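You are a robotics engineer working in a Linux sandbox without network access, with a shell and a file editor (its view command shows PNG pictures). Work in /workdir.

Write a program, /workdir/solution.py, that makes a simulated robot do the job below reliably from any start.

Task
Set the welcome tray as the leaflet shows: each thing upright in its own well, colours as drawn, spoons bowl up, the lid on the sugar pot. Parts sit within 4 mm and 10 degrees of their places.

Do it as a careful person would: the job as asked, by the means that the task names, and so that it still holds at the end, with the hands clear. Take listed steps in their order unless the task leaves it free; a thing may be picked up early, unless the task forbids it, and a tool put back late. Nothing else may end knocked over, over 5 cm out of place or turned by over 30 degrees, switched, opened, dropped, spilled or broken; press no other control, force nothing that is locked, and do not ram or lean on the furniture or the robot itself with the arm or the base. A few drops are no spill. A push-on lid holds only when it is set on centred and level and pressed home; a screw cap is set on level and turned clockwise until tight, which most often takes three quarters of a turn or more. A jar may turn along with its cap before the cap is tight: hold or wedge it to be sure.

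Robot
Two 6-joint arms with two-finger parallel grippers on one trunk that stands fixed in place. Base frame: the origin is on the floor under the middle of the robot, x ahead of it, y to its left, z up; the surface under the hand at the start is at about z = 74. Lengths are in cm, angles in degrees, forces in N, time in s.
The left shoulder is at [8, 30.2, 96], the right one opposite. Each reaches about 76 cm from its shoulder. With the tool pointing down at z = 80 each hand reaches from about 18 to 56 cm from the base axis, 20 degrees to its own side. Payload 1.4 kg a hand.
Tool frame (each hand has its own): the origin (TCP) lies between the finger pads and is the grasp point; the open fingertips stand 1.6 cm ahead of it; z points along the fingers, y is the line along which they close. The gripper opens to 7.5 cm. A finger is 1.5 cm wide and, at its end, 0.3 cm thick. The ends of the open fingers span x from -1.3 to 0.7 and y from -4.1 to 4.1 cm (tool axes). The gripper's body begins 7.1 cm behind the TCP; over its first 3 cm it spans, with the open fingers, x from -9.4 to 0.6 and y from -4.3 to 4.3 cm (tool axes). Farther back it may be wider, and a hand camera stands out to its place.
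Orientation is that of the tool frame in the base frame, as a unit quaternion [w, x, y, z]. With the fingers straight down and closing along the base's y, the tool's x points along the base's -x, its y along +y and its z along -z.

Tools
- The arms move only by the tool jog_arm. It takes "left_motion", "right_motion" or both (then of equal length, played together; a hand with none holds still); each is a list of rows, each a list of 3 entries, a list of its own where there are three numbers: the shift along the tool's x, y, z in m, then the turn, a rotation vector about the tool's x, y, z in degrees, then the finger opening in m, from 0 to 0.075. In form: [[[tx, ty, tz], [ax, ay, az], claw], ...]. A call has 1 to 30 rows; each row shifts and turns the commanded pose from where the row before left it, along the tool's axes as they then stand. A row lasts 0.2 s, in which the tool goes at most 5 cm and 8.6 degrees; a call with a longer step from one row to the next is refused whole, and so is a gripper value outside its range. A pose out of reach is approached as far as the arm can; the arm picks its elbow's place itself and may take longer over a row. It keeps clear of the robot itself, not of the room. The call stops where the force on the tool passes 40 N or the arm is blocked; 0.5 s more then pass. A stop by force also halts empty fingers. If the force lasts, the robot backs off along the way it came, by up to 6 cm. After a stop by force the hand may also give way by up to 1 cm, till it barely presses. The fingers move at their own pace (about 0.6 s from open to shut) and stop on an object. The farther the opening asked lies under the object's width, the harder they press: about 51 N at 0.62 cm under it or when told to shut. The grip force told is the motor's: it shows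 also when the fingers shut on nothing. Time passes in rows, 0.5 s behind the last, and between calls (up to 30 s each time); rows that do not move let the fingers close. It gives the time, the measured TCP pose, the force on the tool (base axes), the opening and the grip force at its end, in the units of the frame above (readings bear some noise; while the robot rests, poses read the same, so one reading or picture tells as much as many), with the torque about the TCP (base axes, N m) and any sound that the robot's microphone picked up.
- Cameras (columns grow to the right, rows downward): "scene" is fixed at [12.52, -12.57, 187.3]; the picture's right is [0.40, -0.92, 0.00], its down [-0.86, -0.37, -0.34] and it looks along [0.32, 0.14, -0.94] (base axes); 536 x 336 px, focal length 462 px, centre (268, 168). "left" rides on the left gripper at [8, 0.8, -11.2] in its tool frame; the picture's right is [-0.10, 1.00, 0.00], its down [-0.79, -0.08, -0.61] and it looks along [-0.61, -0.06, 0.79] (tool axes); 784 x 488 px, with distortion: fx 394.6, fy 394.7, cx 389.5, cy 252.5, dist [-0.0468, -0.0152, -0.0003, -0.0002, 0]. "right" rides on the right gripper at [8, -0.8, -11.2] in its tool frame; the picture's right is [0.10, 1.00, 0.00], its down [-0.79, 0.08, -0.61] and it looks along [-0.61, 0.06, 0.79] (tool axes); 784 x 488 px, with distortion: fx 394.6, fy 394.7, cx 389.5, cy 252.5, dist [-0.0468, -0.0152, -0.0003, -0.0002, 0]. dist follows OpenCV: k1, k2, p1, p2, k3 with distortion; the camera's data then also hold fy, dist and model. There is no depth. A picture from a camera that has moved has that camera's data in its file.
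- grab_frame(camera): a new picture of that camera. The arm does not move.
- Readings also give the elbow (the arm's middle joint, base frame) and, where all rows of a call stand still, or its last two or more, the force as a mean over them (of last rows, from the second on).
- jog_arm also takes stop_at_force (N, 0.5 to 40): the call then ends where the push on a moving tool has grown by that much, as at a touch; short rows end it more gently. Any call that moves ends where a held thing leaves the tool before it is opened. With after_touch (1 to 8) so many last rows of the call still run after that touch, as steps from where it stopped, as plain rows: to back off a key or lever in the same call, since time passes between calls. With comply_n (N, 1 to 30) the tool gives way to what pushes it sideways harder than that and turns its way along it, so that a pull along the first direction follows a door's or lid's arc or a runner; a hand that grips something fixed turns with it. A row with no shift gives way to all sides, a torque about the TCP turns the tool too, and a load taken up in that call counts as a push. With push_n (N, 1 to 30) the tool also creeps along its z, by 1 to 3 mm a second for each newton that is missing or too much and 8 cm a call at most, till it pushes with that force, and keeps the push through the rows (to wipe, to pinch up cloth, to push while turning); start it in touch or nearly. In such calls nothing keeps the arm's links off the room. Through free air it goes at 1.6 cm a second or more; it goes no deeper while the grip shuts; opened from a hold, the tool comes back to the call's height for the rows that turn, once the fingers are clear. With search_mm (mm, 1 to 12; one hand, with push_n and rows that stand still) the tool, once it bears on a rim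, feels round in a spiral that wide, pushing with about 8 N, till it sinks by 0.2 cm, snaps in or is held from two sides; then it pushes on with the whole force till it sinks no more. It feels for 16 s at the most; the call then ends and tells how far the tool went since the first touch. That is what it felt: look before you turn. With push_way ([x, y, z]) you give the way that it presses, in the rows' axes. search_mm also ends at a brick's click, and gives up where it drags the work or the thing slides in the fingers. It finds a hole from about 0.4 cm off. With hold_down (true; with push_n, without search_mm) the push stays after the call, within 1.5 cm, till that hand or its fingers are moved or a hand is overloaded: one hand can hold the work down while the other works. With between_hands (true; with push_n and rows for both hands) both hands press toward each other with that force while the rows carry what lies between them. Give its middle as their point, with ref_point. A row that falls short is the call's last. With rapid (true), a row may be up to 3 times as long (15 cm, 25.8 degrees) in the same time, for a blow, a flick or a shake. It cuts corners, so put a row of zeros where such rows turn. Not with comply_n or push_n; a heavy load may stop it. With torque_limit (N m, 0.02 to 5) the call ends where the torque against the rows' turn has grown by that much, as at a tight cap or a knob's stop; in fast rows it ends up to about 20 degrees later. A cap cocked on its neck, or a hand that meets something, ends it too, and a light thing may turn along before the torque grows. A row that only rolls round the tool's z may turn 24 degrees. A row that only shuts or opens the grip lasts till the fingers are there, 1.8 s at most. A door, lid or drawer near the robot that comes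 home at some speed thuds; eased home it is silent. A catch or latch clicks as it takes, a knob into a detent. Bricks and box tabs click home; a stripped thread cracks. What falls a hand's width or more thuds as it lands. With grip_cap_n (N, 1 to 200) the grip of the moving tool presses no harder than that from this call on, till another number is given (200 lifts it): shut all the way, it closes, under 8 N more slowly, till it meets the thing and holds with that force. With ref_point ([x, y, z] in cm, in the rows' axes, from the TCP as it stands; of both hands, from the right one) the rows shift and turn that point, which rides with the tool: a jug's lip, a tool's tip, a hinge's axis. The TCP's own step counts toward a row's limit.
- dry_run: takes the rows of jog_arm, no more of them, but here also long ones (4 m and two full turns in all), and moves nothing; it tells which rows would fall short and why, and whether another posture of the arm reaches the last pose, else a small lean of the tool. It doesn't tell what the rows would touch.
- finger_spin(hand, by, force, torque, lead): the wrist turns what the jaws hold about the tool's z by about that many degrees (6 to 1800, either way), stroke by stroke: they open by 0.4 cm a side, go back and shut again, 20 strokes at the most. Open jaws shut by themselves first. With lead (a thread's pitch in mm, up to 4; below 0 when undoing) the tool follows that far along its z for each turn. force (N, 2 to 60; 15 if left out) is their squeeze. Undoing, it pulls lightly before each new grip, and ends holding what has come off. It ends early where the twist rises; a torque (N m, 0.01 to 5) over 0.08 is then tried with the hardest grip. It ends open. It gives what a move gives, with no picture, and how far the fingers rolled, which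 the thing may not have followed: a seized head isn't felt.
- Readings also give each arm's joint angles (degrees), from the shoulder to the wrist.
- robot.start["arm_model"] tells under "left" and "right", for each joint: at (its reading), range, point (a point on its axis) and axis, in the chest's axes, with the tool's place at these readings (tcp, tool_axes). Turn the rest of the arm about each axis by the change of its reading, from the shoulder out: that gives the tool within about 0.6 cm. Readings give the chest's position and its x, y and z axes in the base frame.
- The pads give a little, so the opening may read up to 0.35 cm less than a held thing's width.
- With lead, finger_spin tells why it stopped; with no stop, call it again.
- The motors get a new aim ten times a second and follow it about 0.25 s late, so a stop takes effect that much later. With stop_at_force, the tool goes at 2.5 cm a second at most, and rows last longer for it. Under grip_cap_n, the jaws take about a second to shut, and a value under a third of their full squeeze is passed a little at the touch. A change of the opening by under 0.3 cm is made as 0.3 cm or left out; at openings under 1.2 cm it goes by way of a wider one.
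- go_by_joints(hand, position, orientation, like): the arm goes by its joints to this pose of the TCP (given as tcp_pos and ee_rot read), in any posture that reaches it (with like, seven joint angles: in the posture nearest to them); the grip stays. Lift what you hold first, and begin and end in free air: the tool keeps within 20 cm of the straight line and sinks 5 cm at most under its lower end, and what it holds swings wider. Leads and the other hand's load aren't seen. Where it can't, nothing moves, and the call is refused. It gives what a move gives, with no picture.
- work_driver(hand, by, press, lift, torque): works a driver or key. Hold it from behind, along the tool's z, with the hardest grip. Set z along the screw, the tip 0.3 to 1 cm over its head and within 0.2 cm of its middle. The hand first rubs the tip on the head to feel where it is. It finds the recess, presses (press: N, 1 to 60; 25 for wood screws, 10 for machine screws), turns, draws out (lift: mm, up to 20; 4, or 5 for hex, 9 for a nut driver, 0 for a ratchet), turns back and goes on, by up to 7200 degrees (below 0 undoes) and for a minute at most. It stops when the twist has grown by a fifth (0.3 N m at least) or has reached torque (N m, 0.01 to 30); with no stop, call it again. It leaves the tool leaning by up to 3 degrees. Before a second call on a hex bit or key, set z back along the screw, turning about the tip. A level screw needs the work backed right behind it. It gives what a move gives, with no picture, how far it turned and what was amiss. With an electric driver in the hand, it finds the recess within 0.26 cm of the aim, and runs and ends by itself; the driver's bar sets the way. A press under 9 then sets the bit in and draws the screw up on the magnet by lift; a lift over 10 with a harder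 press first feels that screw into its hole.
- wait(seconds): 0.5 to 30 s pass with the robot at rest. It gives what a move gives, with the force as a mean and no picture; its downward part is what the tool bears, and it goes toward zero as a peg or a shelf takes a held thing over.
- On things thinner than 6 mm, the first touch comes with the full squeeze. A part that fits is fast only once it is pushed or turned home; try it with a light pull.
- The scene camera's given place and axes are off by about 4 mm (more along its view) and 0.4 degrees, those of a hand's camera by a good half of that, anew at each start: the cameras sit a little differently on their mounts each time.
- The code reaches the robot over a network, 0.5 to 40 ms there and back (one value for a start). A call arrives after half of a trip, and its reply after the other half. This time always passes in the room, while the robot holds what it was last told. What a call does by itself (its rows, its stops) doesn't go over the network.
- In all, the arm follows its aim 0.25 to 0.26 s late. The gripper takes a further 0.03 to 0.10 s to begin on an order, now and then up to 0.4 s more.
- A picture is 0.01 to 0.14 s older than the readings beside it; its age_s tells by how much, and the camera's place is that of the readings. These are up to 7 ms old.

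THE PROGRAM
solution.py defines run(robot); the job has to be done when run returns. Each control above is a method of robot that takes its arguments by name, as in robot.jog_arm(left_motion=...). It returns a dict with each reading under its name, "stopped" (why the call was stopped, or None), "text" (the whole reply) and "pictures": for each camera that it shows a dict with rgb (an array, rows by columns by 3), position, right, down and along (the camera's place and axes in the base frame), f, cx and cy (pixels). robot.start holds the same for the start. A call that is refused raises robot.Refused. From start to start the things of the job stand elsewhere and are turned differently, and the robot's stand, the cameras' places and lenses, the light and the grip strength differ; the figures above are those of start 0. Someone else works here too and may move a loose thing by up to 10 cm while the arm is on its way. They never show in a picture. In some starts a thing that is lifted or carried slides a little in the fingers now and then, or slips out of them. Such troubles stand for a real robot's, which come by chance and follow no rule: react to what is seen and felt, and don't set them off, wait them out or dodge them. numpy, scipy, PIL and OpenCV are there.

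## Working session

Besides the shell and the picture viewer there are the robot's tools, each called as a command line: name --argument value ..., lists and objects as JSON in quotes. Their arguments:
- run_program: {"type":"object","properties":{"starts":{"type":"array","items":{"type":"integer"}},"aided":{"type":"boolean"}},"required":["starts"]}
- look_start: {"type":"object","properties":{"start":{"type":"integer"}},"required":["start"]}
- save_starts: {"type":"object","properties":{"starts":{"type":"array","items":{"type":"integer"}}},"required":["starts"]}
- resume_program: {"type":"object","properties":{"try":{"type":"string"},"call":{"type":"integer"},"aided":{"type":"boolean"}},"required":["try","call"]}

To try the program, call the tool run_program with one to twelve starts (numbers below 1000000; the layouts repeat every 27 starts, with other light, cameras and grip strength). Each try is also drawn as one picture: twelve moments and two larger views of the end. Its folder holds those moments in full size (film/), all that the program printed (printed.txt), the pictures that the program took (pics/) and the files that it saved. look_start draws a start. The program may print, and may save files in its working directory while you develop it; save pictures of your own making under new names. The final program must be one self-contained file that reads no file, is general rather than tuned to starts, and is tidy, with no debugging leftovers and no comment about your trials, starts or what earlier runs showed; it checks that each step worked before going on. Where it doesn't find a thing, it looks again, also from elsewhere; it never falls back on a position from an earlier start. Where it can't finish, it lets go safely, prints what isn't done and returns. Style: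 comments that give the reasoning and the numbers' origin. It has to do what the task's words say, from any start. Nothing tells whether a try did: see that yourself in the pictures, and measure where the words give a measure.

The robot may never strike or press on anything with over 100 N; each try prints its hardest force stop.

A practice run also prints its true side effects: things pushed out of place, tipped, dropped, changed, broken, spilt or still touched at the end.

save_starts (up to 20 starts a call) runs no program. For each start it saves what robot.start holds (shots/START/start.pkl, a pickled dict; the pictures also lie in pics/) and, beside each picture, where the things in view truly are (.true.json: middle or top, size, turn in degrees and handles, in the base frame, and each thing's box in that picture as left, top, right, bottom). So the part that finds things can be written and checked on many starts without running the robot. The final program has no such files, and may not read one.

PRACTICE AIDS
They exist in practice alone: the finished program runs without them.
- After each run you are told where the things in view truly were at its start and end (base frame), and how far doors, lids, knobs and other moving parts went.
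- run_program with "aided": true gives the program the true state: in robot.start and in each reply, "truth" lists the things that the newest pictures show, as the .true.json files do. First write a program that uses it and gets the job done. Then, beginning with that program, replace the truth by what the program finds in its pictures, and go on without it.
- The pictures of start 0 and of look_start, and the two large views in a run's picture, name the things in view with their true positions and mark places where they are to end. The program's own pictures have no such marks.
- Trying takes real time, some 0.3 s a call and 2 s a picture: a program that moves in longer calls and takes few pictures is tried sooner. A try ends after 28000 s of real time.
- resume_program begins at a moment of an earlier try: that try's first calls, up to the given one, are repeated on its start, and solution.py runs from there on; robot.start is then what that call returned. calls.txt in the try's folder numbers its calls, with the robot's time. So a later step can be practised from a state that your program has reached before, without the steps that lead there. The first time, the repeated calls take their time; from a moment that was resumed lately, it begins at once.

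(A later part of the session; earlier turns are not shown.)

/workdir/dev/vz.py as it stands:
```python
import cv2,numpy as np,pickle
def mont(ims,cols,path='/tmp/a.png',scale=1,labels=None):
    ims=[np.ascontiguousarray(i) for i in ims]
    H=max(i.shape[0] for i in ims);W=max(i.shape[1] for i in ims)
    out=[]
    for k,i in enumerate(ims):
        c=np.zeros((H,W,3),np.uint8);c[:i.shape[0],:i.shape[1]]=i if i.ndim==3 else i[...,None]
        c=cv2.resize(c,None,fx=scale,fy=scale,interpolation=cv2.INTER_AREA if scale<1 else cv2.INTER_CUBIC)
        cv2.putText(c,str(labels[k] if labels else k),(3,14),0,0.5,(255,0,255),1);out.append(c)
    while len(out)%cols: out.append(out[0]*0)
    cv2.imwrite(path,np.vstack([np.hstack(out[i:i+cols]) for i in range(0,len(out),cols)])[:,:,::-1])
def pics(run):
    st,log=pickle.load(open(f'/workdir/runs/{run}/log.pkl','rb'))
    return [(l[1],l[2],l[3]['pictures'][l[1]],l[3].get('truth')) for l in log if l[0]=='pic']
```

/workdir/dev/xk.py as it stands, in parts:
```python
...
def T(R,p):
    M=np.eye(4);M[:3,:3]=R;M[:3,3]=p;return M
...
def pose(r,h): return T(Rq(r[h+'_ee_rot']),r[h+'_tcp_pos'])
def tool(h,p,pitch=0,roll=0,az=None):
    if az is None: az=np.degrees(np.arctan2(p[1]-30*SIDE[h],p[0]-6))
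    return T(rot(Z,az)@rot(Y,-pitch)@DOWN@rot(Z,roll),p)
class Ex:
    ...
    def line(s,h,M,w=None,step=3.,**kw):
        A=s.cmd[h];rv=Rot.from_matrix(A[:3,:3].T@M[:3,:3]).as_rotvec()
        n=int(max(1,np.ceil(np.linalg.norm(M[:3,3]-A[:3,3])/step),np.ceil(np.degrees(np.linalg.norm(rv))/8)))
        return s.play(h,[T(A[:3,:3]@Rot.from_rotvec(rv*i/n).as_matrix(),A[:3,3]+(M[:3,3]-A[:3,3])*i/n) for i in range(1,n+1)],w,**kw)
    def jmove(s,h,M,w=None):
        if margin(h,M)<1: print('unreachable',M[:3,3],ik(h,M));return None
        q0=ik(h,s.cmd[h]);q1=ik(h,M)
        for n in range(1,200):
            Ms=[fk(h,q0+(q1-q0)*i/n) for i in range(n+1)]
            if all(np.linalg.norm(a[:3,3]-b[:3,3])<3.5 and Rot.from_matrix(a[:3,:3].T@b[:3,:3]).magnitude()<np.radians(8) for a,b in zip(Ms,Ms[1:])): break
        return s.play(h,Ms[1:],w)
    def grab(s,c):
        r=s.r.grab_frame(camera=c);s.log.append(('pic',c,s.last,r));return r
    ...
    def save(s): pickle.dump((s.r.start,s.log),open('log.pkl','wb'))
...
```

View /tmp/a.png

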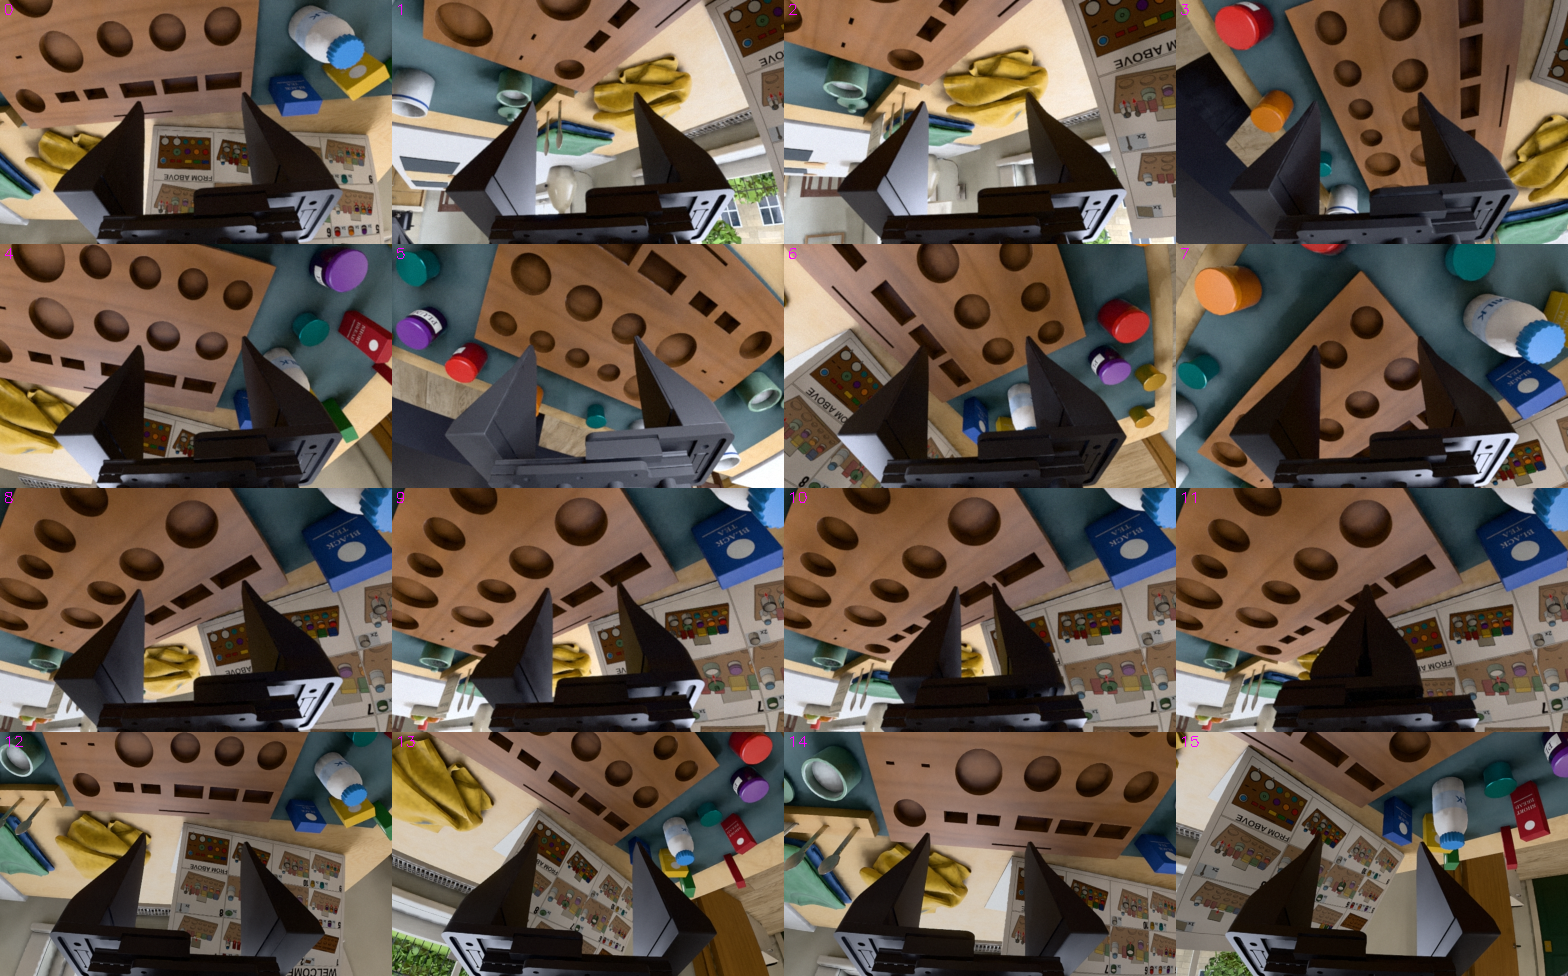

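```bash
cd /workdir/dev; cat > cam0.py <<'E'
from xk import *
import cv2
def camT(p): return T(np.c_[p['right'],p['down'],p['along']],p['position'])
def proj(p,C,P):
    Q=(np.asarray(P,float)-C[:3,3])@C[:3,:3];z=np.maximum(Q[...,2],1e-3);x=Q[...,0]/z;y=Q[...,1]/z
    if 'dist' in p:
        k1,k2,p1,p2,_=p['dist'];r2=np.minimum(x*x+y*y,2.5);g=1+k1*r2+k2*r2*r2
        x,y=x*g+2*p1*x*y+p2*(r2+2*x*x),y*g+p1*(r2+2*y*y)+2*p2*x*y
    return np.stack([p['f']*x+p['cx'],p.get('fy',p['f'])*y+p['cy']],-1)
def ortho(p,C,z,x0,x1,y0,y1,ppc):
    xs=x1-(np.arange(int((x1-x0)*ppc)))/ppc;ys=y1-(np.arange(int((y1-y0)*ppc)))/ppc
    Xg,Yg=np.meshgrid(xs,ys,indexing='ij');uv=proj(p,C,np.stack([Xg,Yg,Xg*0+z],-1)).astype(np.float32)
    return cv2.remap(p['rgb'],uv[...,0],uv[...,1],cv2.INTER_CUBIC)
def grid(im,x1,y1,ppc,step=5):
    im=im.copy()
    for x in range(int(x1//step*step),-50,-step):
        r=int(round((x1-x)*ppc))
        if r<im.shape[0]: im[r,::4]=255;cv2.putText(im,str(x),(2,r-2),0,.4,(255,255,0),1)
    for y in range(int(y1//step*step),-100,-step):
        c=int(round((y1-y)*ppc))
        if c<im.shape[1]: im[::4,c]=255;cv2.putText(im,str(y),(c+2,12),0,.4,(255,255,0),1)
    return im
E
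python3 -c "
from vz import *;from cam0 import *
d=pickle.load(open('../shots/25/start.pkl','rb'));p=d['pictures']['scene']
mont([grid(ortho(p,camT(p),77.4,15,70,-55,50,14),70,50,14)],1)"
```

```text
(no output)
```

View /tmp/a.png

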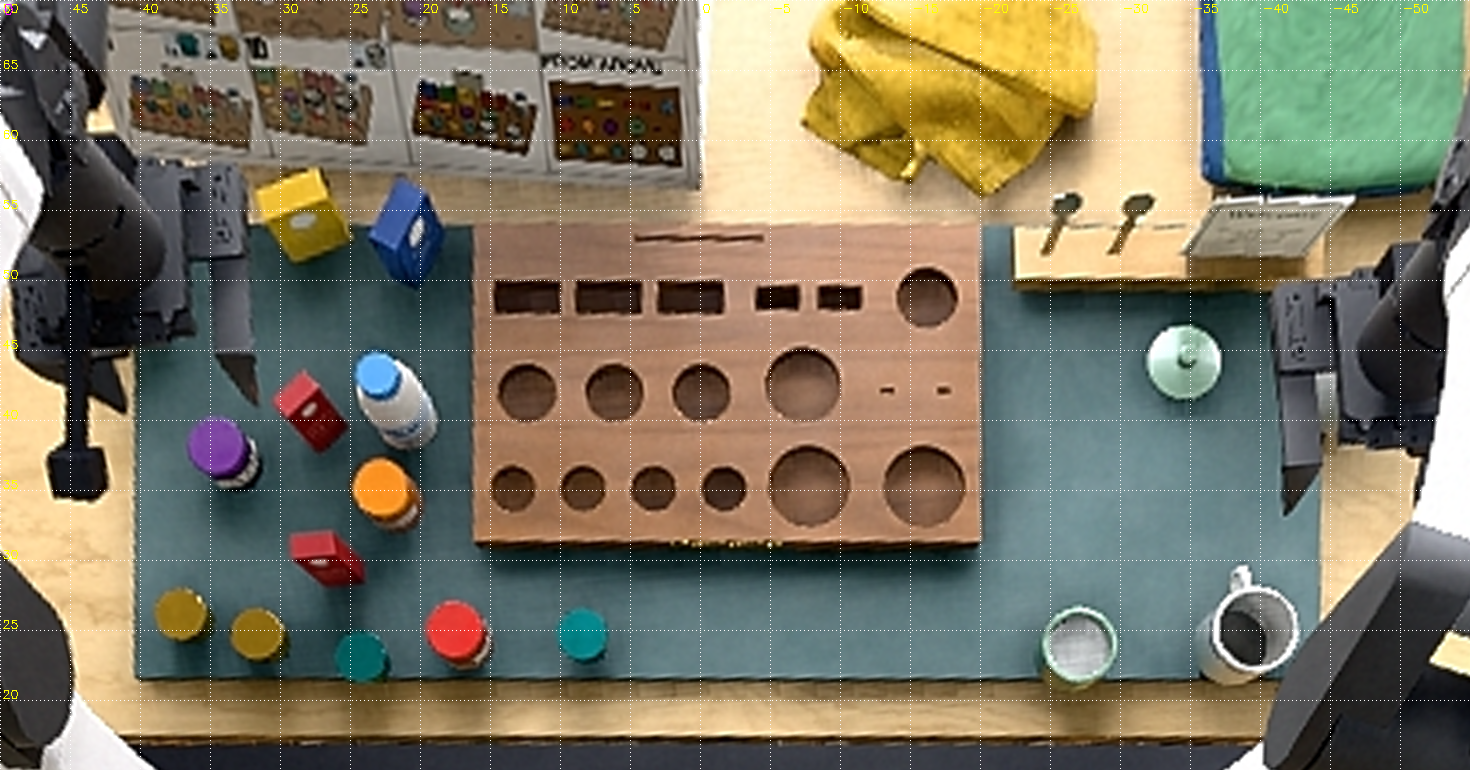

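```bash
cd /workdir; python3 - <<'E'
import sys;sys.path.insert(0,'dev')
from vz import *
for p in pics('005_start2')[-3:]:
    for t in p[3]:
        if 'card' in t['name'] or 'tray' in t['name']: print(t)
E
cat > solution.py <<'E'
import sys; sys.path.insert(0,'/workdir/dev')
from xk import *
def run(robot):
    e=Ex(robot)
    e.jmove('right',tool('right',[28,-30,98]))
    e.jmove('left',tool('left',[34,8,98],0,0,0))
    e.jmove('right',tool('right',[34,-14,108],75,0,90))
    for ro,w in [(0,.075),(0,0),(90,.075),(90,0),(-90,.075)]:
        p=np.array([34,8,98.])
        if e.jmove('left',tool('left',p,0,ro,0),w) is None: continue
        e.line('left',e.cmd['left']);e.grab('right')
    e.jmove('left',tool('left',[34,8,104],70,0,-90),.075);e.grab('right')
    e.jmove('left',tool('left',[30,40,98]))
    e.jmove('right',tool('right',[30,-30,98]))
    for p,pi,ro,az in [([46,-42,88],15,0,0),([48,-32,87],15,0,0),([48,-38,90],0,-90,0),([48,-38,90],0,90,0),([44,-36,85],30,0,0),([38,-31,85],30,0,0),([28,-22,86],0,60,0),([28,-12,84],0,-60,None)]:
        if e.jmove('right',tool('right',p,pi,ro,az)) is not None: e.grab('right')
    e.jmove('right',tool('right',[30,-30,98]))
    for p,pi,ro,az in [([30,24,88],0,0,0),([40,24,90],0,0,0),([40,30,90],20,0,0),([24,14,86],20,0,-90),([24,30,86],20,0,-90)]:
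        if e.jmove('left',tool('left',p,pi,ro,az)) is not None: e.grab('left')
    e.save()
E
```

```text
{'name': 'welcome card', 'centre': [52.2, -44.2, 80.8], 'size': [9.0, 0.2, 10.5], 'yaw': -90.0, 'tilt': 3, 'foot_top_z': [75.6, 86.1]}
```

run_program --starts '[2]' --aided true

```text
start 2: the program ran to its end; ended at 60 s after 46 calls; force stops 0; side effects: none; picture: runs/006_start2/film.png
truly, at the start (base frame, cm): blue tea carton middle [51.5, 15.9, 78.4], turned -90.0 degrees; green tea carton middle [50.7, 32.1, 78.4], turned 54.0 degrees; yellow tea carton middle [48.6, 23.1, 78.4], turned 133.0 degrees; shortbread packet middle [40.7, 34.9, 79.0], turned -103.0 degrees; shortbread packet middle [35.6, 23.8, 79.0], turned -163.0 degrees; small milk bottle middle [43.5, 17.0, 79.8], turned -90.0 degrees; mini red jam jar middle [27.5, 10.6, 77.4], turned -175.0 degrees; mini orange jam jar middle [24.5, 0.6, 77.4], turned -79.0 degrees; mini purple jam jar middle [30.2, 16.7, 77.4], turned 85.0 degrees; gold coffee capsule middle [26.3, 34.0, 76.7], turned 32.0 degrees; teal coffee capsule middle [37.4, 18.1, 76.7], turned 138.0 degrees; gold coffee capsule middle [24.4, 23.7, 76.7], turned -148.0 degrees; teal coffee capsule middle [26.1, -11.0, 76.7], turned -30.0 degrees; blue rimmed cup middle [26.3, -22.5, 78.1], turned -68.0 degrees; coffee spoon middle [52.4, -30.2, 80.9], turned -90.0 degrees; blue rimmed cup middle [29.4, -38.8, 78.1], turned -151.0 degrees
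truly, at the end (base frame, cm): blue tea carton middle [51.5, 15.9, 78.4], turned -90.0 degrees; green tea carton middle [50.7, 32.1, 78.4], turned 54.0 degrees; yellow tea carton middle [48.6, 23.1, 78.4], turned 133.0 degrees; shortbread packet middle [40.7, 34.9, 79.0], turned -103.0 degrees; shortbread packet middle [35.6, 23.8, 79.0], turned -163.0 degrees; small milk bottle middle [43.5, 17.0, 79.8], turned -90.0 degrees; mini red jam jar middle [27.5, 10.6, 77.4], turned -175.0 degrees; mini orange jam jar middle [24.5, 0.6, 77.4], turned -79.0 degrees; mini purple jam jar middle [30.2, 16.7, 77.4], turned 85.0 degrees; gold coffee capsule middle [26.3, 34.0, 76.7], turned 32.0 degrees; teal coffee capsule middle [37.4, 18.1, 76.7], turned 138.0 degrees; gold coffee capsule middle [24.4, 23.7, 76.7], turned -148.0 degrees; teal coffee capsule middle [26.1, -11.0, 76.7], turned -30.0 degrees; blue rimmed cup middle [26.3, -22.5, 78.1], turned -68.0 degrees; coffee spoon middle [52.4, -30.2, 80.9], turned -90.0 degrees; blue rimmed cup middle [29.4, -38.8, 78.1], turned -151.0 degrees
unreachable [34.  8. 98.] [ 32.15  12.8   90.31  76.89  90.   122.15]
```

```bash
cd /workdir/dev; python3 -c "
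from vz import *
P=pics('006_start2');print(len(P))
mont([p[2]['rgb'][::-1,::-1] for p in P[:4]],2,scale=1)
mont([p[2]['rgb'][::-1,::-1][170:] for p in [P[i] for i in (4,5,6,9,10,11,14,15)]],2,'/tmp/b.png')"
```

```text
18
```

View /tmp/a.png

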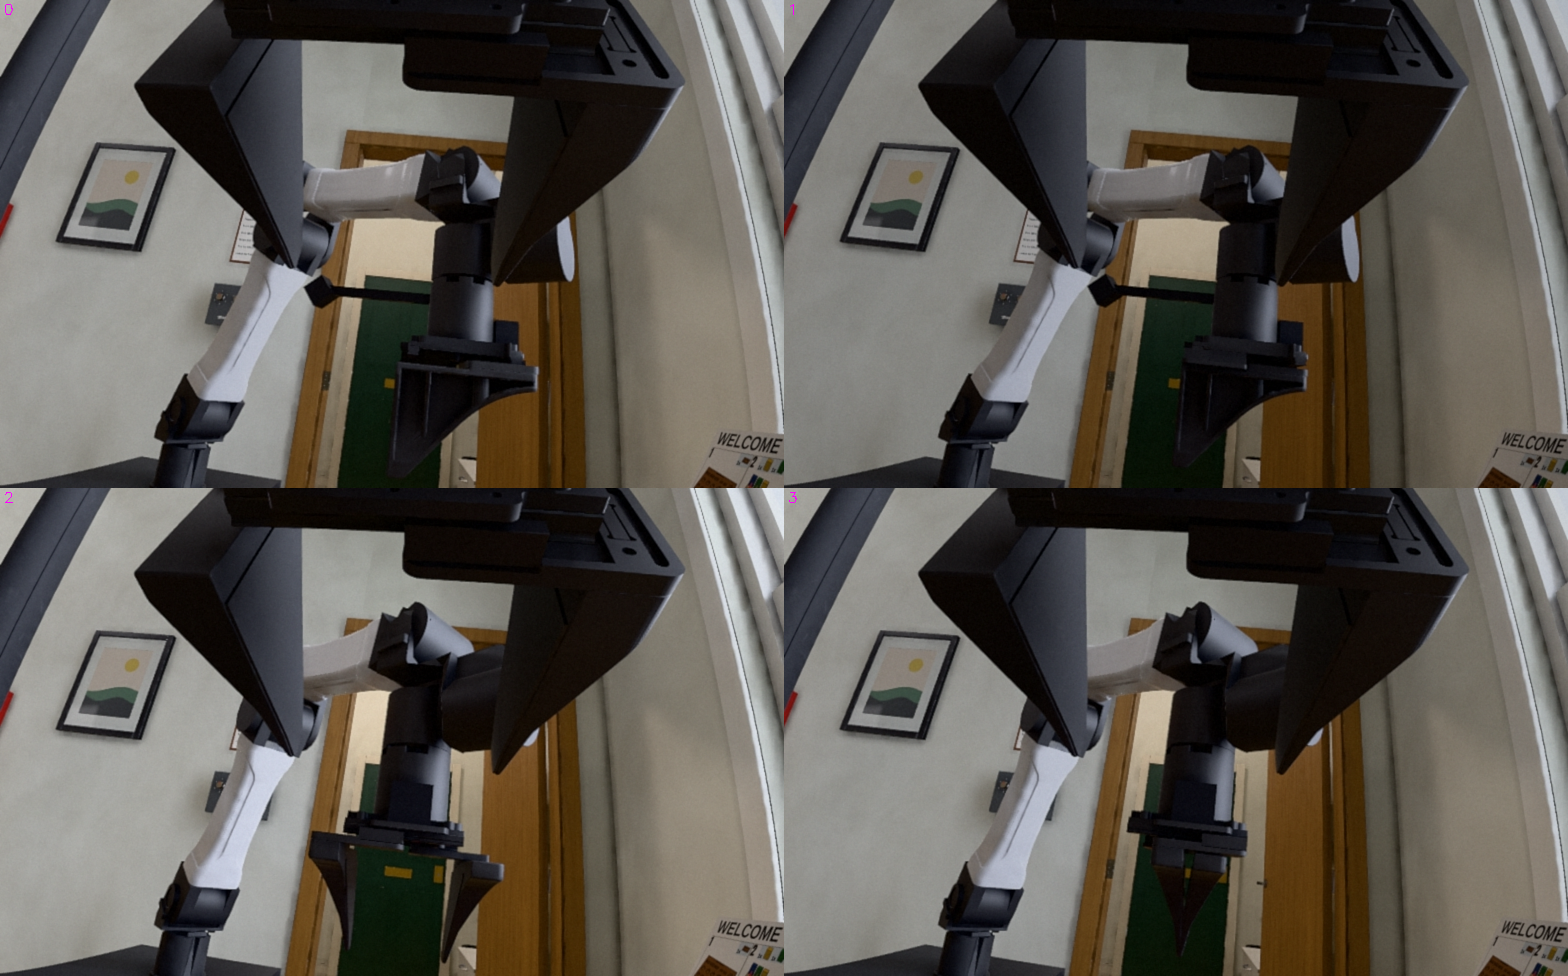

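View /tmp/b.png

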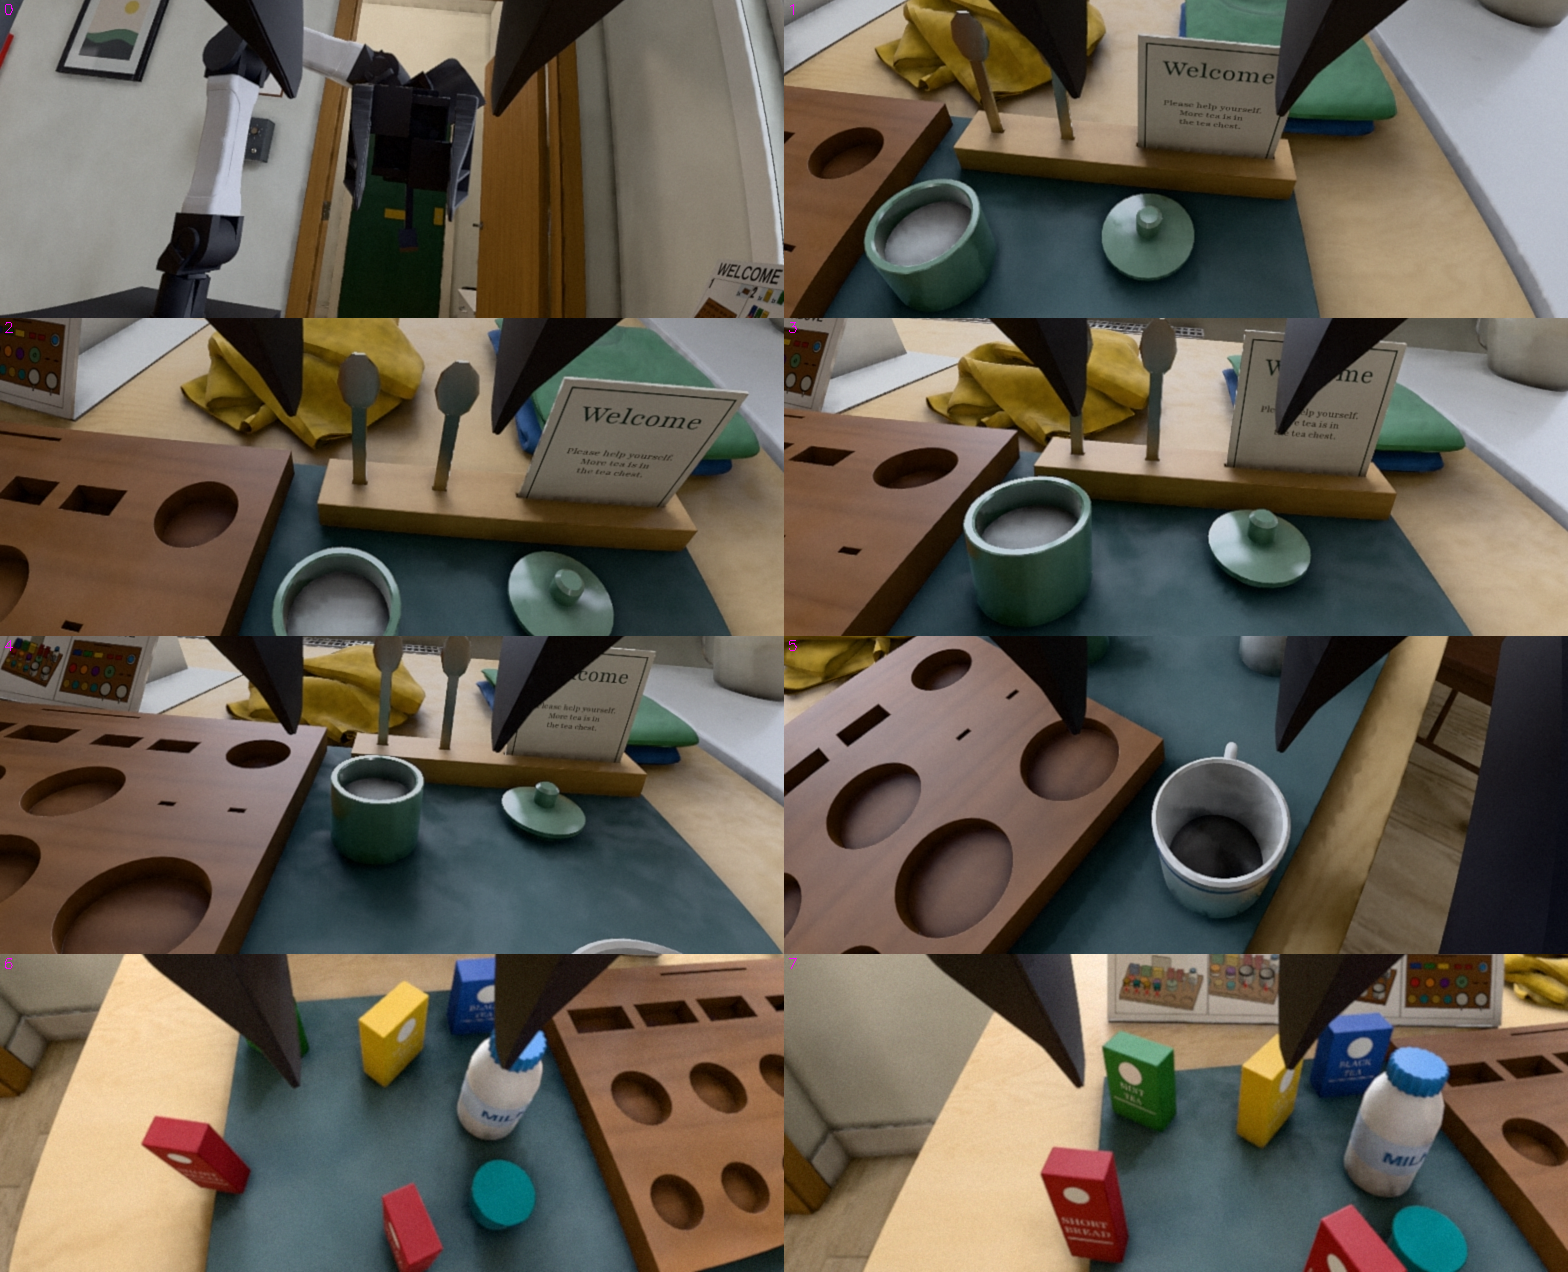

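```bash
cd /workdir/dev; cat > t1.py <<'E'
from vz import *;from cam0 import *
P=pics('006_start2')
out=[]
for k,pl,off in [(1,'xz',0),(2,'yz',-.5),(3,'yz',-.5)]:
    _,r,p,_=P[k];M=pose(r,'left');ppc=24
    a=np.arange(-13,11,1/ppc) if pl=='xz' else np.arange(-9,9,1/ppc);z=np.arange(-22,4,1/ppc)
    Zg,Ag=np.meshgrid(z,a,indexing='ij')
    L=np.stack([Ag,Ag*0+off,Zg],-1) if pl=='xz' else np.stack([Ag*0+off,Ag,Zg],-1)
    uv=proj(p,camT(p),L@M[:3,:3].T+M[:3,3]).astype(np.float32)
    im=cv2.remap(p['rgb'],uv[...,0],uv[...,1],cv2.INTER_CUBIC);im=(255*(im/255.)**.5).astype(np.uint8)
    for v in range(-22,4,2): im[int((v+22)*ppc),::4]=255;cv2.putText(im,str(v),(0,int((v+22)*ppc)),0,.4,(255,255,0))
    for v in range(int(a[0])+1,int(a[-1]),2): c=int((v-a[0])*ppc);im[::4,c]=255;cv2.putText(im,str(v),(c,im.shape[0]-4),0,.4,(255,255,0))
    out.append(im)
cv2.imwrite('/tmp/a.png',np.hstack(out)[:,:,::-1])
E
python3 t1.py
```

```text
(no output)
```

View /tmp/a.png

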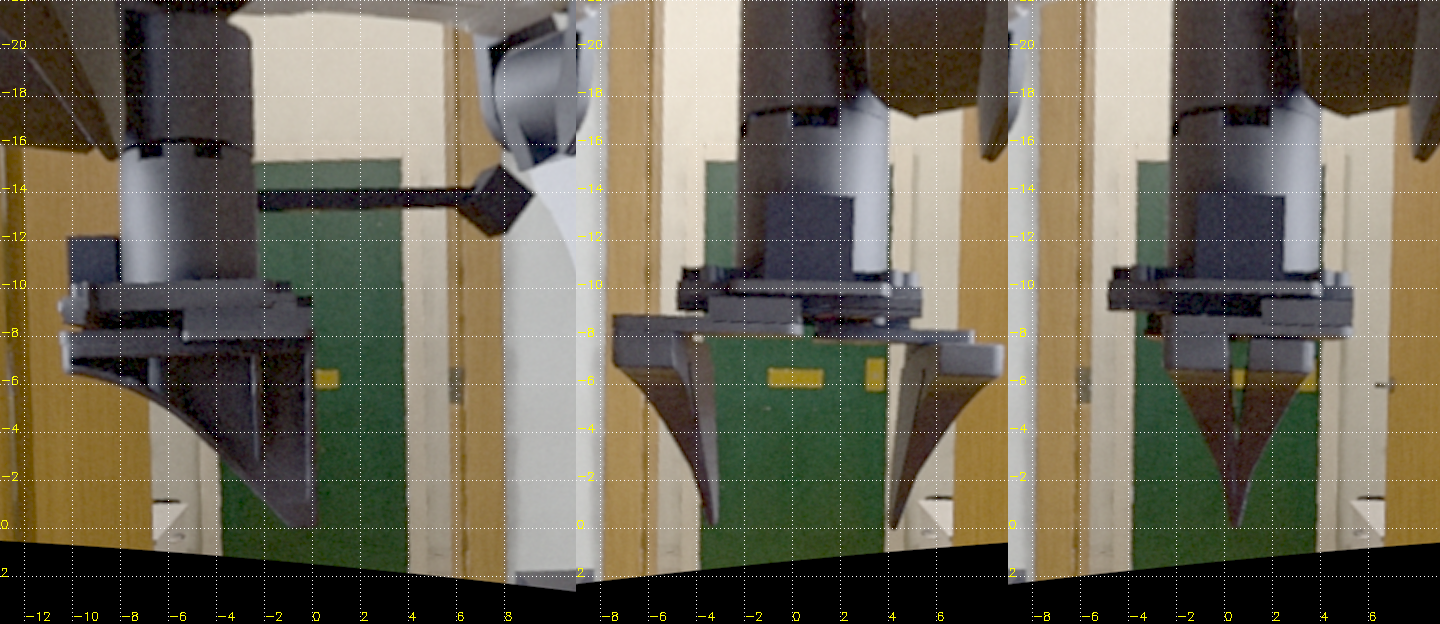

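```bash
cd /workdir/dev; cat > ba.py <<'E'
from vz import *;from cam0 import *
import json,sys
# tray frame: origin tray centre, z as base
P0=dict(tx=11.3,ty=18.,tz=77.4,mx0=-21.3,mx1=11.,my0=-42.2,my1=42.4,rackx0=7.,rackx1=11.,racky0=-42,racky1=-20.5,rackz=77.4)
CIRC=dict(milk=(6.1,-14.2,2.15),j0=(-.7,14.4,2.1),j1=(-.7,8.2,2.1),j2=(-.7,1.9,2.1),pot=(-.1,-5.3,2.7),c0=(-7.5,15.4,1.6),c1=(-7.5,10.4,1.6),c2=(-7.5,5.4,1.6),c3=(-7.5,.3,1.6),u0=(-7.4,-5.8,2.9),u1=(-7.4,-14,2.9))
RECT=dict(t0=(6.1,14.4,1.2,2.4),t1=(6.1,8.5,1.2,2.4),t2=(6.1,2.7,1.2,2.4),s0=(6.1,-3.5,.9,1.6),s1=(6.1,-7.9,.9,1.6),card=(10.4,2.1,.15,4.6),p0=(-.5,-11.3,.2,.5),p1=(-.5,-15.4,.2,.5))
for k,v in {**CIRC,**RECT}.items():
    for i,a in enumerate(v): P0[f'{k}.{i}']=a
KEYS=list(P0);TH=np.array([P0[k] for k in KEYS],float)
def model(th,cam):
    g=dict(zip(KEYS,th));P=[];N=[];W=[];D=[]
    dark=np.array([-1,-1,-1])/1.73;red=np.array([1,-.2,-.8])/1.3;blue=np.array([-1,-.4,-.1])/1.08
    def add(p,d,n,w): P.append(p);D.append(np.broadcast_to(d,p.shape));N.append(np.broadcast_to(n,p.shape));W.append(np.broadcast_to(w,p.shape))
    for k in CIRC:
        a=np.linspace(0,2*np.pi,28,endpoint=False);n=np.c_[np.cos(a),np.sin(a),0*a]
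        add(np.array([g[k+'.0'],g[k+'.1'],g['tz']])+n*g[k+'.2'],np.cross(Z,n),n,dark)
    def rect(x0,x1,y0,y1,zt,zb,w,m,sides=range(4)):
        for i,(a,b,n) in enumerate([((x0,y0),(x0,y1),-X),((x1,y0),(x1,y1),X),((x0,y0),(x1,y0),-Y),((x0,y1),(x1,y1),Y)]):
            if i not in sides: continue
            t=np.linspace(.15,.85,m[i//2])[:,None] if m[i//2]<10 else np.linspace(.02,.98,m[i//2])[:,None]
            z=zb if (cam-np.r_[a,0])@n>0 else zt
            add(np.r_[a,z]*(1-t)+np.r_[b,z]*t,np.cross(Z,n),n,w[i] if isinstance(w,list) else w)
    for k in RECT:
        x,y,a,b=[g[f'{k}.{i}'] for i in range(4)]
        rect(x-a,x+a,y-b,y+b,g['tz'],g['tz'],dark,(2,1) if k[0]=='p' else (12,1) if k=='card' else (7,4))
    rect(-g['tx'],g['tx'],-g['ty'],g['ty'],g['tz'],75.2,[red,dark,red,red],(36,24))
    rect(g['mx0'],g['mx1'],g['my0'],g['my1'],75.2,74,blue,(60,26))
    rect(g['rackx0'],g['rackx1'],g['racky0'],g['racky1'],g['rackz'],75.2,-blue,(20,4),[0,3])
    return [np.vstack(a) for a in (P,D,N,W)]
FING=[(1.6,-.3,.25),(-.4,-1.8,.8),(-2.4,-3.7,1.6),(-4.4,-6.3,2.5),(-5,-9.6,2.7),(-6.5,-9.6,2.7)]
MOUNT={h:T(np.array([[-.098*s,.995,0],[-.787,-.077*s,-.612],[-.609,-.06*s,.791]]).T,[7.98,.78*s,-11.24]) for h,s in SIDE.items()}
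def gmask(p,h,w):
    m=np.zeros(p['rgb'].shape[:2],np.uint8)
    if h=='scene': return m
    for s in(1,-1):
        for a,b in zip(FING,FING[1:]):
            V=np.array([[x,s*(w/2+y),z] for z,x0,t in(a,b) for x in(x0,.7) for y in(0,t)])
            cv2.fillConvexPoly(m,cv2.convexHull(proj(p,MOUNT[h],V).astype(np.int32)),1)
    m[375:]=1
    return cv2.dilate(m,np.ones((13,13),np.uint8))
def measure(v,th,L):
    P,D,N,W=model(th,v['C'][:3,3]);p=v['p'];C=v['C']
    uv=proj(p,C,P);t=proj(p,C,P+.01*D)-uv;t/=np.linalg.norm(t,axis=1)[:,None]+1e-9;n=np.c_[-t[:,1],t[:,0]]
    n*=np.sign(((proj(p,C,P+.01*N)-uv)*n).sum(1))[:,None]
    H,Wd=v['mask'].shape;Q=(P-C[:3,3])@C[:3,:3]
    ok=(uv[:,0]>6)&(uv[:,0]<Wd-7)&(uv[:,1]>6)&(uv[:,1]<H-7)&(Q[:,2]>.6*np.hypot(Q[:,0],Q[:,1]))
    ok[ok]=v['mask'][uv[ok,1].astype(int),uv[ok,0].astype(int)]==0
    i=np.nonzero(ok)[0];s=np.arange(-L-1,L+1.01,.5)
    if len(i)==0: return i,0,0,0
    pr=0
    for o in(-1,0,1):
        g=(uv[i,None]+s[None,:,None]*n[i,None]+o*t[i,None]).astype(np.float32);pr=pr+cv2.remap(v['im'],g[...,0],g[...,1],cv2.INTER_LINEAR,borderMode=cv2.BORDER_REPLICATE)/3
    gr=((pr[:,:-2]-pr[:,2:])/(pr.mean(1,keepdims=True)+10)*W[i,None]).sum(-1);s=s[1:-1]
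    k=np.argmax((gr*np.exp(-.5*(s/L)**2))[:,1:-1],1)+1;r=np.arange(len(i));a,b,c=gr[r,k-1],gr[r,k],gr[r,k+1]
    good=(b>=a)&(b>=c)&(b>.05);d=s[k]+.25*(a-c)/np.minimum(a-2*b+c,-1e-6)
    return i[good],(uv[i]+d[:,None]*n[i])[good],n[i][good],np.minimum(b[good]/.15,1)
def bump(C,x): return T(Rot.from_rotvec(x[3:]).as_matrix()@C[:3,:3],C[:3,3]+x[:3])
def lin(v,th,L,sig,full=False):
    i,m,n,w=measure(v,th,L)
    if len(i)<10: return None
    cam=v['C'][:3,3];P=model(th,cam)[0][i];f=lambda C,P:((proj(v['p'],C,P)-m)*n).sum(1)
    r=f(v['C'],P);J=np.array([(f(bump(v['C'],e*1e-4),P)-r)/1e-4 for e in np.eye(6)]).T
    w=w/(1+(r/sig)**2)**2/sig**2*.3
    K=np.array([(f(v['C'],model(th+e*1e-3,cam)[0][i])-r)/1e-3 for e in np.eye(len(th))]).T if full else None
    return r,J,w,K,i
def prior(v):
    x=np.r_[v['C'][:3,3]-v['C0'][:3,3],Rot.from_matrix(v['C'][:3,:3]@v['C0'][:3,:3].T).as_rotvec()]
    return x,np.diag(1/v['sd']**2)
def fit(v,th,sched=(10,10,8,6,5,4,3,3,2,2)):
    for L in sched:
        o=lin(v,th,L,max(L/3,.7))
        if o is None: return 0
        r,J,w,_,_=o;x,A=prior(v);v['C']=bump(v['C'],-np.linalg.solve(J.T*w@J+A,J.T*w@r+A@x))
    return (abs(r)<.8).sum()
def mkview(p,h,w,org):
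    C=camT(p);C[:2,3]-=org
    return dict(p=p,h=h,C=C,C0=C.copy(),im=p['rgb'].astype(np.float32),mask=gmask(p,h,w),sd=np.r_[[.5]*3,[.007]*3] if h=='scene' else np.r_[[1.5]*3,[.06]*3])
def coarse(v,th):
    C=v['C'].copy();best=(-1,C);rng=np.random.default_rng(0)
    for k in range(1 if v['h']=='scene' else 14):
        v['C']=bump(C,rng.normal(size=6)*np.r_[[.4]*3,[.035]*3]*(k>0));s=fit(v,th,(5,4,3,2,2) if v['h']=='scene' else (20,16,12,8,5,3,2,2))
        if s>best[0]: best=(s,v['C'])
    v['C']=best[1];v['n']=best[0]
def origin(s):
    T_=sum([json.load(open(f'/workdir/shots/{s%27}/pics/000_{c}.true.json'))['things'] for c in['scene','right','left']],[])
    return np.array(max([t['centre'] for t in T_ if 'spoon' in t['name']],key=lambda c:c[1])[:2])-[9.7,-23.2]
def draw(v,th):
    im=v['p']['rgb'].copy();im[v['mask']>0]//=2
    for u in proj(v['p'],v['C'],model(th,v['C'][:3,3])[0]):
        if abs(u).max()<2000: cv2.circle(im,tuple((u*16).astype(int)),16,(0,255,0),-1,cv2.LINE_AA,4)
    return im
if __name__=='__main__':
    V=[]
    for s in range(27):
        V.append(mkview(pickle.load(open(f'../shots/{s}/start.pkl','rb'))['pictures']['scene'],'scene',0,origin(s)));V[-1]['s']=s
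    for run,s in[('005_start2',2),('005_start11',11),('006_start2',2)]:
        for h,r,p,_ in pics(run)[5 if '006' in run else 0:]:
            if h!='scene': V.append(mkview(p,h,r[h+'_width'],origin(s)));V[-1].update(r=r,s=s,run=run)
    th=TH.copy()
    for v in V: coarse(v,th)
    print([int(v['n']) for v in V])
    for it,L in enumerate([5,4,3,3,2,2,2]):
        H=np.eye(len(th))*1;g=(th-TH)*1
        for v in V:
            if v['n']<70: continue
            r,J,w,K,_=lin(v,th,L,max(L/4,.6),True);x,A=prior(v)
            if v['h']=='scene': w=w*.3
            Hi=np.linalg.inv(J.T*w@J+A);B=K.T*w@J
            H+=K.T*w@K-B@Hi@B.T;g+=K.T*w@r-B@Hi@(J.T*w@r+A@x)
        th=th-np.linalg.solve(H,g)
        for v in V: v['n']=fit(v,th,(L+1,L,2))
    print([int(v['n']) for v in V])
    g=dict(zip(KEYS,th));print({k:round(float(g[k]),2) for k in KEYS if '.' not in k})
    for k,a in {**CIRC,**RECT}.items(): print(k,[round(float(g[f'{k}.{i}']),2) for i in range(len(a))])
    print('scene shift',np.mean([v['C'][:3,3]-v['C0'][:3,3] for v in V[:27]],0))
    pickle.dump((th,V),open('ba.pkl','wb'))
E
time python3 ba.py
```

```text
[427, 559, 448, 557, 268, 201, 513, 178, 459, 269, 155, 551, 187, 268, 342, 318, 152, 159, 550, 261, 256, 249, 364, 356, 546, 549, 494, 198, 119, 69, 228, 237, 253, 148, 115, 231, 246, 255, 269, 271, 236, 269, 54, 148, 33, 286, 274, 194, 245, 158, 277, 277, 62, 85, 164, 204, 181, 107, 33, 236, 195, 250, 320, 345, 208, 323, 39, 233, 23, 302, 218, 274, 171, 163, 276, 47, 99, 83, 29, 65, 162, 145, 152, 156, 170, 75, 206, 63]
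[465, 598, 490, 588, 362, 440, 578, 412, 548, 379, 553, 581, 355, 373, 368, 385, 199, 567, 570, 435, 580, 529, 533, 436, 624, 593, 547, 278, 152, 106, 272, 325, 308, 258, 127, 316, 312, 341, 324, 303, 321, 316, 109, 202, 64, 356, 327, 263, 349, 242, 321, 329, 63, 125, 216, 272, 233, 157, 29, 288, 296, 333, 357, 415, 289, 408, 87, 283, 56, 377, 255, 336, 233, 201, 348, 68, 112, 91, 25, 94, 235, 171, 189, 177, 224, 100, 227, 53]
{'tx': 11.31, 'ty': 18.03, 'tz': 77.34, 'mx0': -21.19, 'mx1': 11.01, 'my0': -42.86, 'my1': 42.91, 'rackx0': 7.34, 'rackx1': 11.0, 'racky0': -42.0, 'racky1': -20.54, 'rackz': 77.11}
milk [6.04, -14.22, 2.17]
j0 [-0.76, 14.21, 2.07]
j1 [-0.76, 8.0, 2.07]
j2 [-0.76, 1.79, 2.07]
pot [-0.16, -5.41, 2.67]
c0 [-7.57, 15.21, 1.61]
c1 [-7.56, 10.2, 1.61]
c2 [-7.56, 5.2, 1.61]
c3 [-7.56, 0.19, 1.61]
u0 [-7.36, -5.81, 2.89]
u1 [-7.37, -14.02, 2.89]
t0 [6.05, 14.21, 1.18, 2.38]
t1 [6.05, 8.4, 1.17, 2.38]
t2 [6.05, 2.59, 1.17, 2.38]
s0 [6.04, -3.61, 0.86, 1.57]
s1 [6.04, -8.02, 0.87, 1.58]
card [10.25, 1.99, 0.15, 4.59]
p0 [-0.56, -11.42, 0.18, 0.46]
p1 [-0.56, -15.42, 0.18, 0.46]
scene shift [-0.14  0.16 -0.13]
real	3m48.968s
user	4m41.952s
sys	0m1.947s
```

```bash
cd /workdir/dev; cat > t2.py <<'E'
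from ba import *
th,V=pickle.load(open('ba.pkl','rb'))
last=None
for v in V[27:]:
    if v['n']<150: continue
    h=v['h'];org=np.r_[origin(v['s'])+[.14,-.16],0.06];Mi=np.linalg.inv(MOUNT[h])
    C=v['C'].copy();C[:3,3]+=org;C0=camT(v['p']);A=C0@Mi;B=C@Mi
    q0=ik(h,A);q1=ik(h,B)
    if (v['run'],h)!=last: print(v['run'],h);last=(v['run'],h)
    print(np.round(q0).astype(int),(q1-q0) if q1 is not None else None,B[:3,3]-A[:3,3],Rot.from_matrix(B[:3,:3]@A[:3,:3].T).as_rotvec(degrees=True))
E
python3 t2.py
```

```text
005_start2 left
[33 55 42 79 92 33] [-0.88 -0.81  1.64 -0.33 -0.1  -1.26] [ 0.07  0.87 -0.04] [ 0.3   0.46 -0.39]
[48 57 41 52 90  0] [-0.59 -0.7   1.66 -0.02 -0.1  -1.18] [ 0.14  0.82 -0.28] [ 1.03  0.25 -0.49]
[ 45  42  71  67  90 -55] [-0.46  0.16  0.18  0.15 -0.12 -0.75] [ 0.12  0.35 -0.18] [ 0.26  0.43 -0.29]
[35 41 71 68 90 55] [-0.76 -0.81  1.5  -0.21  0.17 -1.41] [-0.08  0.87 -0.04] [ 0.4   0.29 -0.65]
[ 45  46  63  71  90 -99] [-0.06 -0.18  0.86  0.1  -0.04 -0.31] [-0.26  0.31 -0.26] [ 0.53  0.58 -0.24]
[35 46 64 71 90 99] [-0.53 -1.49  2.83 -0.72  0.13 -1.13] [-0.45  0.86 -0.12] [ 0.45  0.46 -0.61]
[33 37 88 36 90  0] [-0.66 -0.19  0.5   0.42 -0.17 -1.35] [-0.04  0.71 -0.12] [ 0.63  0.45 -0.67]
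[34 37 88 35 90  0] [-0.93 -0.16  0.34  0.53 -0.31 -1.39] [ 0.09  0.84 -0.07] [ 0.53  0.5  -0.49]
[33 37 88 35 90  0] [-0.75 -0.24  0.44  0.51 -0.22 -1.35] [-0.01  0.75 -0.06] [ 0.58  0.45 -0.6 ]
[33 37 88 35 90  0] [-0.85 -0.26  0.54  0.42 -0.28 -1.37] [ 0.02  0.82 -0.09] [ 0.54  0.48 -0.53]
005_start2 right
[34 42 49 81 95 33] [ 2.67 -4.89  8.01 -5.59  2.76  3.69] [-1.06  1.04  0.07] [-0.09 -3.57 -1.41]
[35 42 49 79 90  0] [ 2.17 -5.28  8.74 -6.15  2.86  3.35] [-0.98  0.62  0.06] [-0.14 -3.53 -1.66]
[23 39 70 67 92 22] [ 2.32 -4.37  6.79 -5.09  2.66  3.3 ] [-0.93  0.83  0.03] [-0.99 -3.54 -1.21]
[20 49 56 65 93 20] [ 2.12 -5.36  9.2  -6.48  2.48  3.  ] [-1.    0.91  0.11] [-0.69 -3.38 -1.29]
[23 28 92 59 90 54] [ 2.82 -3.46  4.64 -4.08  2.77  3.85] [-0.7   0.92 -0.03] [-1.22 -3.84 -1.1 ]
[ 34  28  93  60  90 -54] [ 1.62 -3.06  4.1  -3.89  2.26  2.93] [-0.51  0.25  0.23] [-0.16 -3.65 -1.36]
[23 31 87 61 90 99] [ 2.99 -2.62  3.58 -3.54  2.76  3.9 ] [-0.51  1.16  0.08] [-1.31 -3.53 -0.98]
[ 35  31  87  61  90 -98] [ 1.54 -2.3   3.11 -3.52  2.24  2.97] [-0.23  0.35  0.42] [-0.12 -3.52 -1.48]
[24 37 90 62 90  0] [ 2.27 -3.81  5.54 -4.86  2.3   3.25] [-0.78  0.6  -0.09] [-1.12 -4.05 -0.64]
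[ 22  28 103  30  90   0] [ 2.17 -3.49  5.26 -4.49  2.81  3.02] [-0.97  0.62  0.24] [-0.34 -3.17 -1.66]
005_start11 left
[33 54 42 80 92 33] [-1.3  -3.92  6.9  -2.53 -2.28  1.77] [-0.71  0.79  0.24] [-1.8   1.64  2.9 ]
[ 45  41  72  67  90 -55] [-1.78 -2.14  3.83 -1.08 -1.96  1.49] [-0.51  1.39 -0.18] [-0.96  1.82  3.27]
[35 41 71 67 90 55] [-1.06 -2.41  3.67 -0.92 -2.06  1.9 ] [-0.68  0.58  0.32] [-1.46  1.49  2.96]
[  45   45   64   71   90 -100] [-1.69 -1.88  3.42 -1.03 -2.03  1.69] [-0.28  1.37 -0.21] [-1.09  1.79  3.37]
[35 45 65 70 90 99] [-0.86 -1.89  3.01 -0.85 -1.98  2.  ] [-0.39  0.44  0.27] [-1.45  1.36  2.88]
[33 37 87 36 90  0] [-1.61 -2.43  3.98 -0.92 -2.35  1.19] [-0.93  1.18 -0.  ] [-1.84  1.96  1.95]
[33 37 87 35 90  0] [-1.67 -2.46  3.98 -0.98 -2.36  1.23] [-0.89  1.19  0.02] [-1.92  1.9   2.04]
[33 37 87 36 91  0] [-1.75 -2.51  3.96 -0.88 -2.33  1.18] [-0.85  1.27  0.05] [-1.87  1.88  2.08]
[33 37 87 36 91  0] [-1.7  -2.46  3.9  -0.81 -2.32  1.21] [-0.88  1.24  0.04] [-1.84  1.94  2.05]
005_start11 right
[34 41 49 81 95 33] [ 0.88 -3.04  4.61 -3.08  0.2   4.73] [-0.58  0.7   0.23] [ 1.56 -1.3  -3.8 ]
[35 41 50 79 90  0] [ 0.66 -2.81  4.38 -2.9   0.41  4.58] [-0.64  0.44  0.16] [ 1.14 -0.87 -3.93]
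[23 39 70 67 92 22] [ 0.73 -2.65  3.87 -2.71 -0.06  4.32] [-0.57  0.67  0.17] [ 1.01 -1.32 -3.58]
[21 49 56 65 93 20] [ 0.5  -3.29  5.22 -3.5  -0.08  4.12] [-0.52  0.58  0.28] [ 1.41 -1.4  -3.53]
[22 29 92 60 90 54] [ 0.95 -2.4   2.85 -2.32  0.23  4.51] [-0.31  0.66  0.24] [ 0.57 -1.79 -3.56]
[ 34  28  93  59  90 -54] [ 0.54 -2.1   2.54 -2.03  0.13  4.54] [-0.69  0.15  0.19] [ 0.81 -1.38 -4.01]
[23 31 87 61 90 99] [ 0.92 -2.12  2.65 -2.19  0.32  4.53] [-0.14  0.48  0.28] [ 0.45 -1.62 -3.61]
[ 35  31  87  61  90 -98] [ 0.46 -1.94  2.51 -2.04  0.16  4.49] [-0.57 -0.11  0.24] [ 0.77 -1.27 -4.03]
[24 37 90 62 90  0] [ 0.68 -2.33  3.08 -2.58 -0.02  4.34] [-0.52  0.56  0.07] [ 0.16 -1.95 -3.62]
[ 22  28 103  30  90   0] [ 0.32 -2.46  3.14 -2.05 -0.03  4.1 ] [-0.73  0.3   0.35] [ 1.87 -0.74 -3.51]
006_start2 right
[ -2   3 135  12  89  -2] [ 0.97 -4.33  4.45 -2.94  2.14  2.28] [-0.9   0.12  0.41] [-0.73 -2.8  -2.08]
[ 10   2 131  47  90  70] [ 3.1  -3.92  3.28 -2.32  2.46  4.39] [-0.42  0.57  0.04] [-1.73 -3.46 -1.34]
[ 46  16 119  45  90 -53] [ 2.47 -2.47  2.77 -3.2   2.38  3.59] [-0.52  0.47  0.22] [ 0.63 -3.69 -1.18]
006_start2 left
[ 12   8 119  52  90  12] [-1.4  -0.46 -0.    0.61 -0.12 -1.89] [-0.05  0.73  0.23] [-0.09  0.15 -0.49]
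[ 9 27 89 64 90  9] [-1.06 -0.03 -0.12  0.29 -0.38 -1.55] [0.03 0.65 0.08] [-0.35  0.19 -0.5 ]
[ 39  -6 138  35  75 -49] [-0.73 -0.21  0.25  0.47  0.04 -1.01] [ 0.03  0.44 -0.05] [ 0.34  0.04 -0.21]
```

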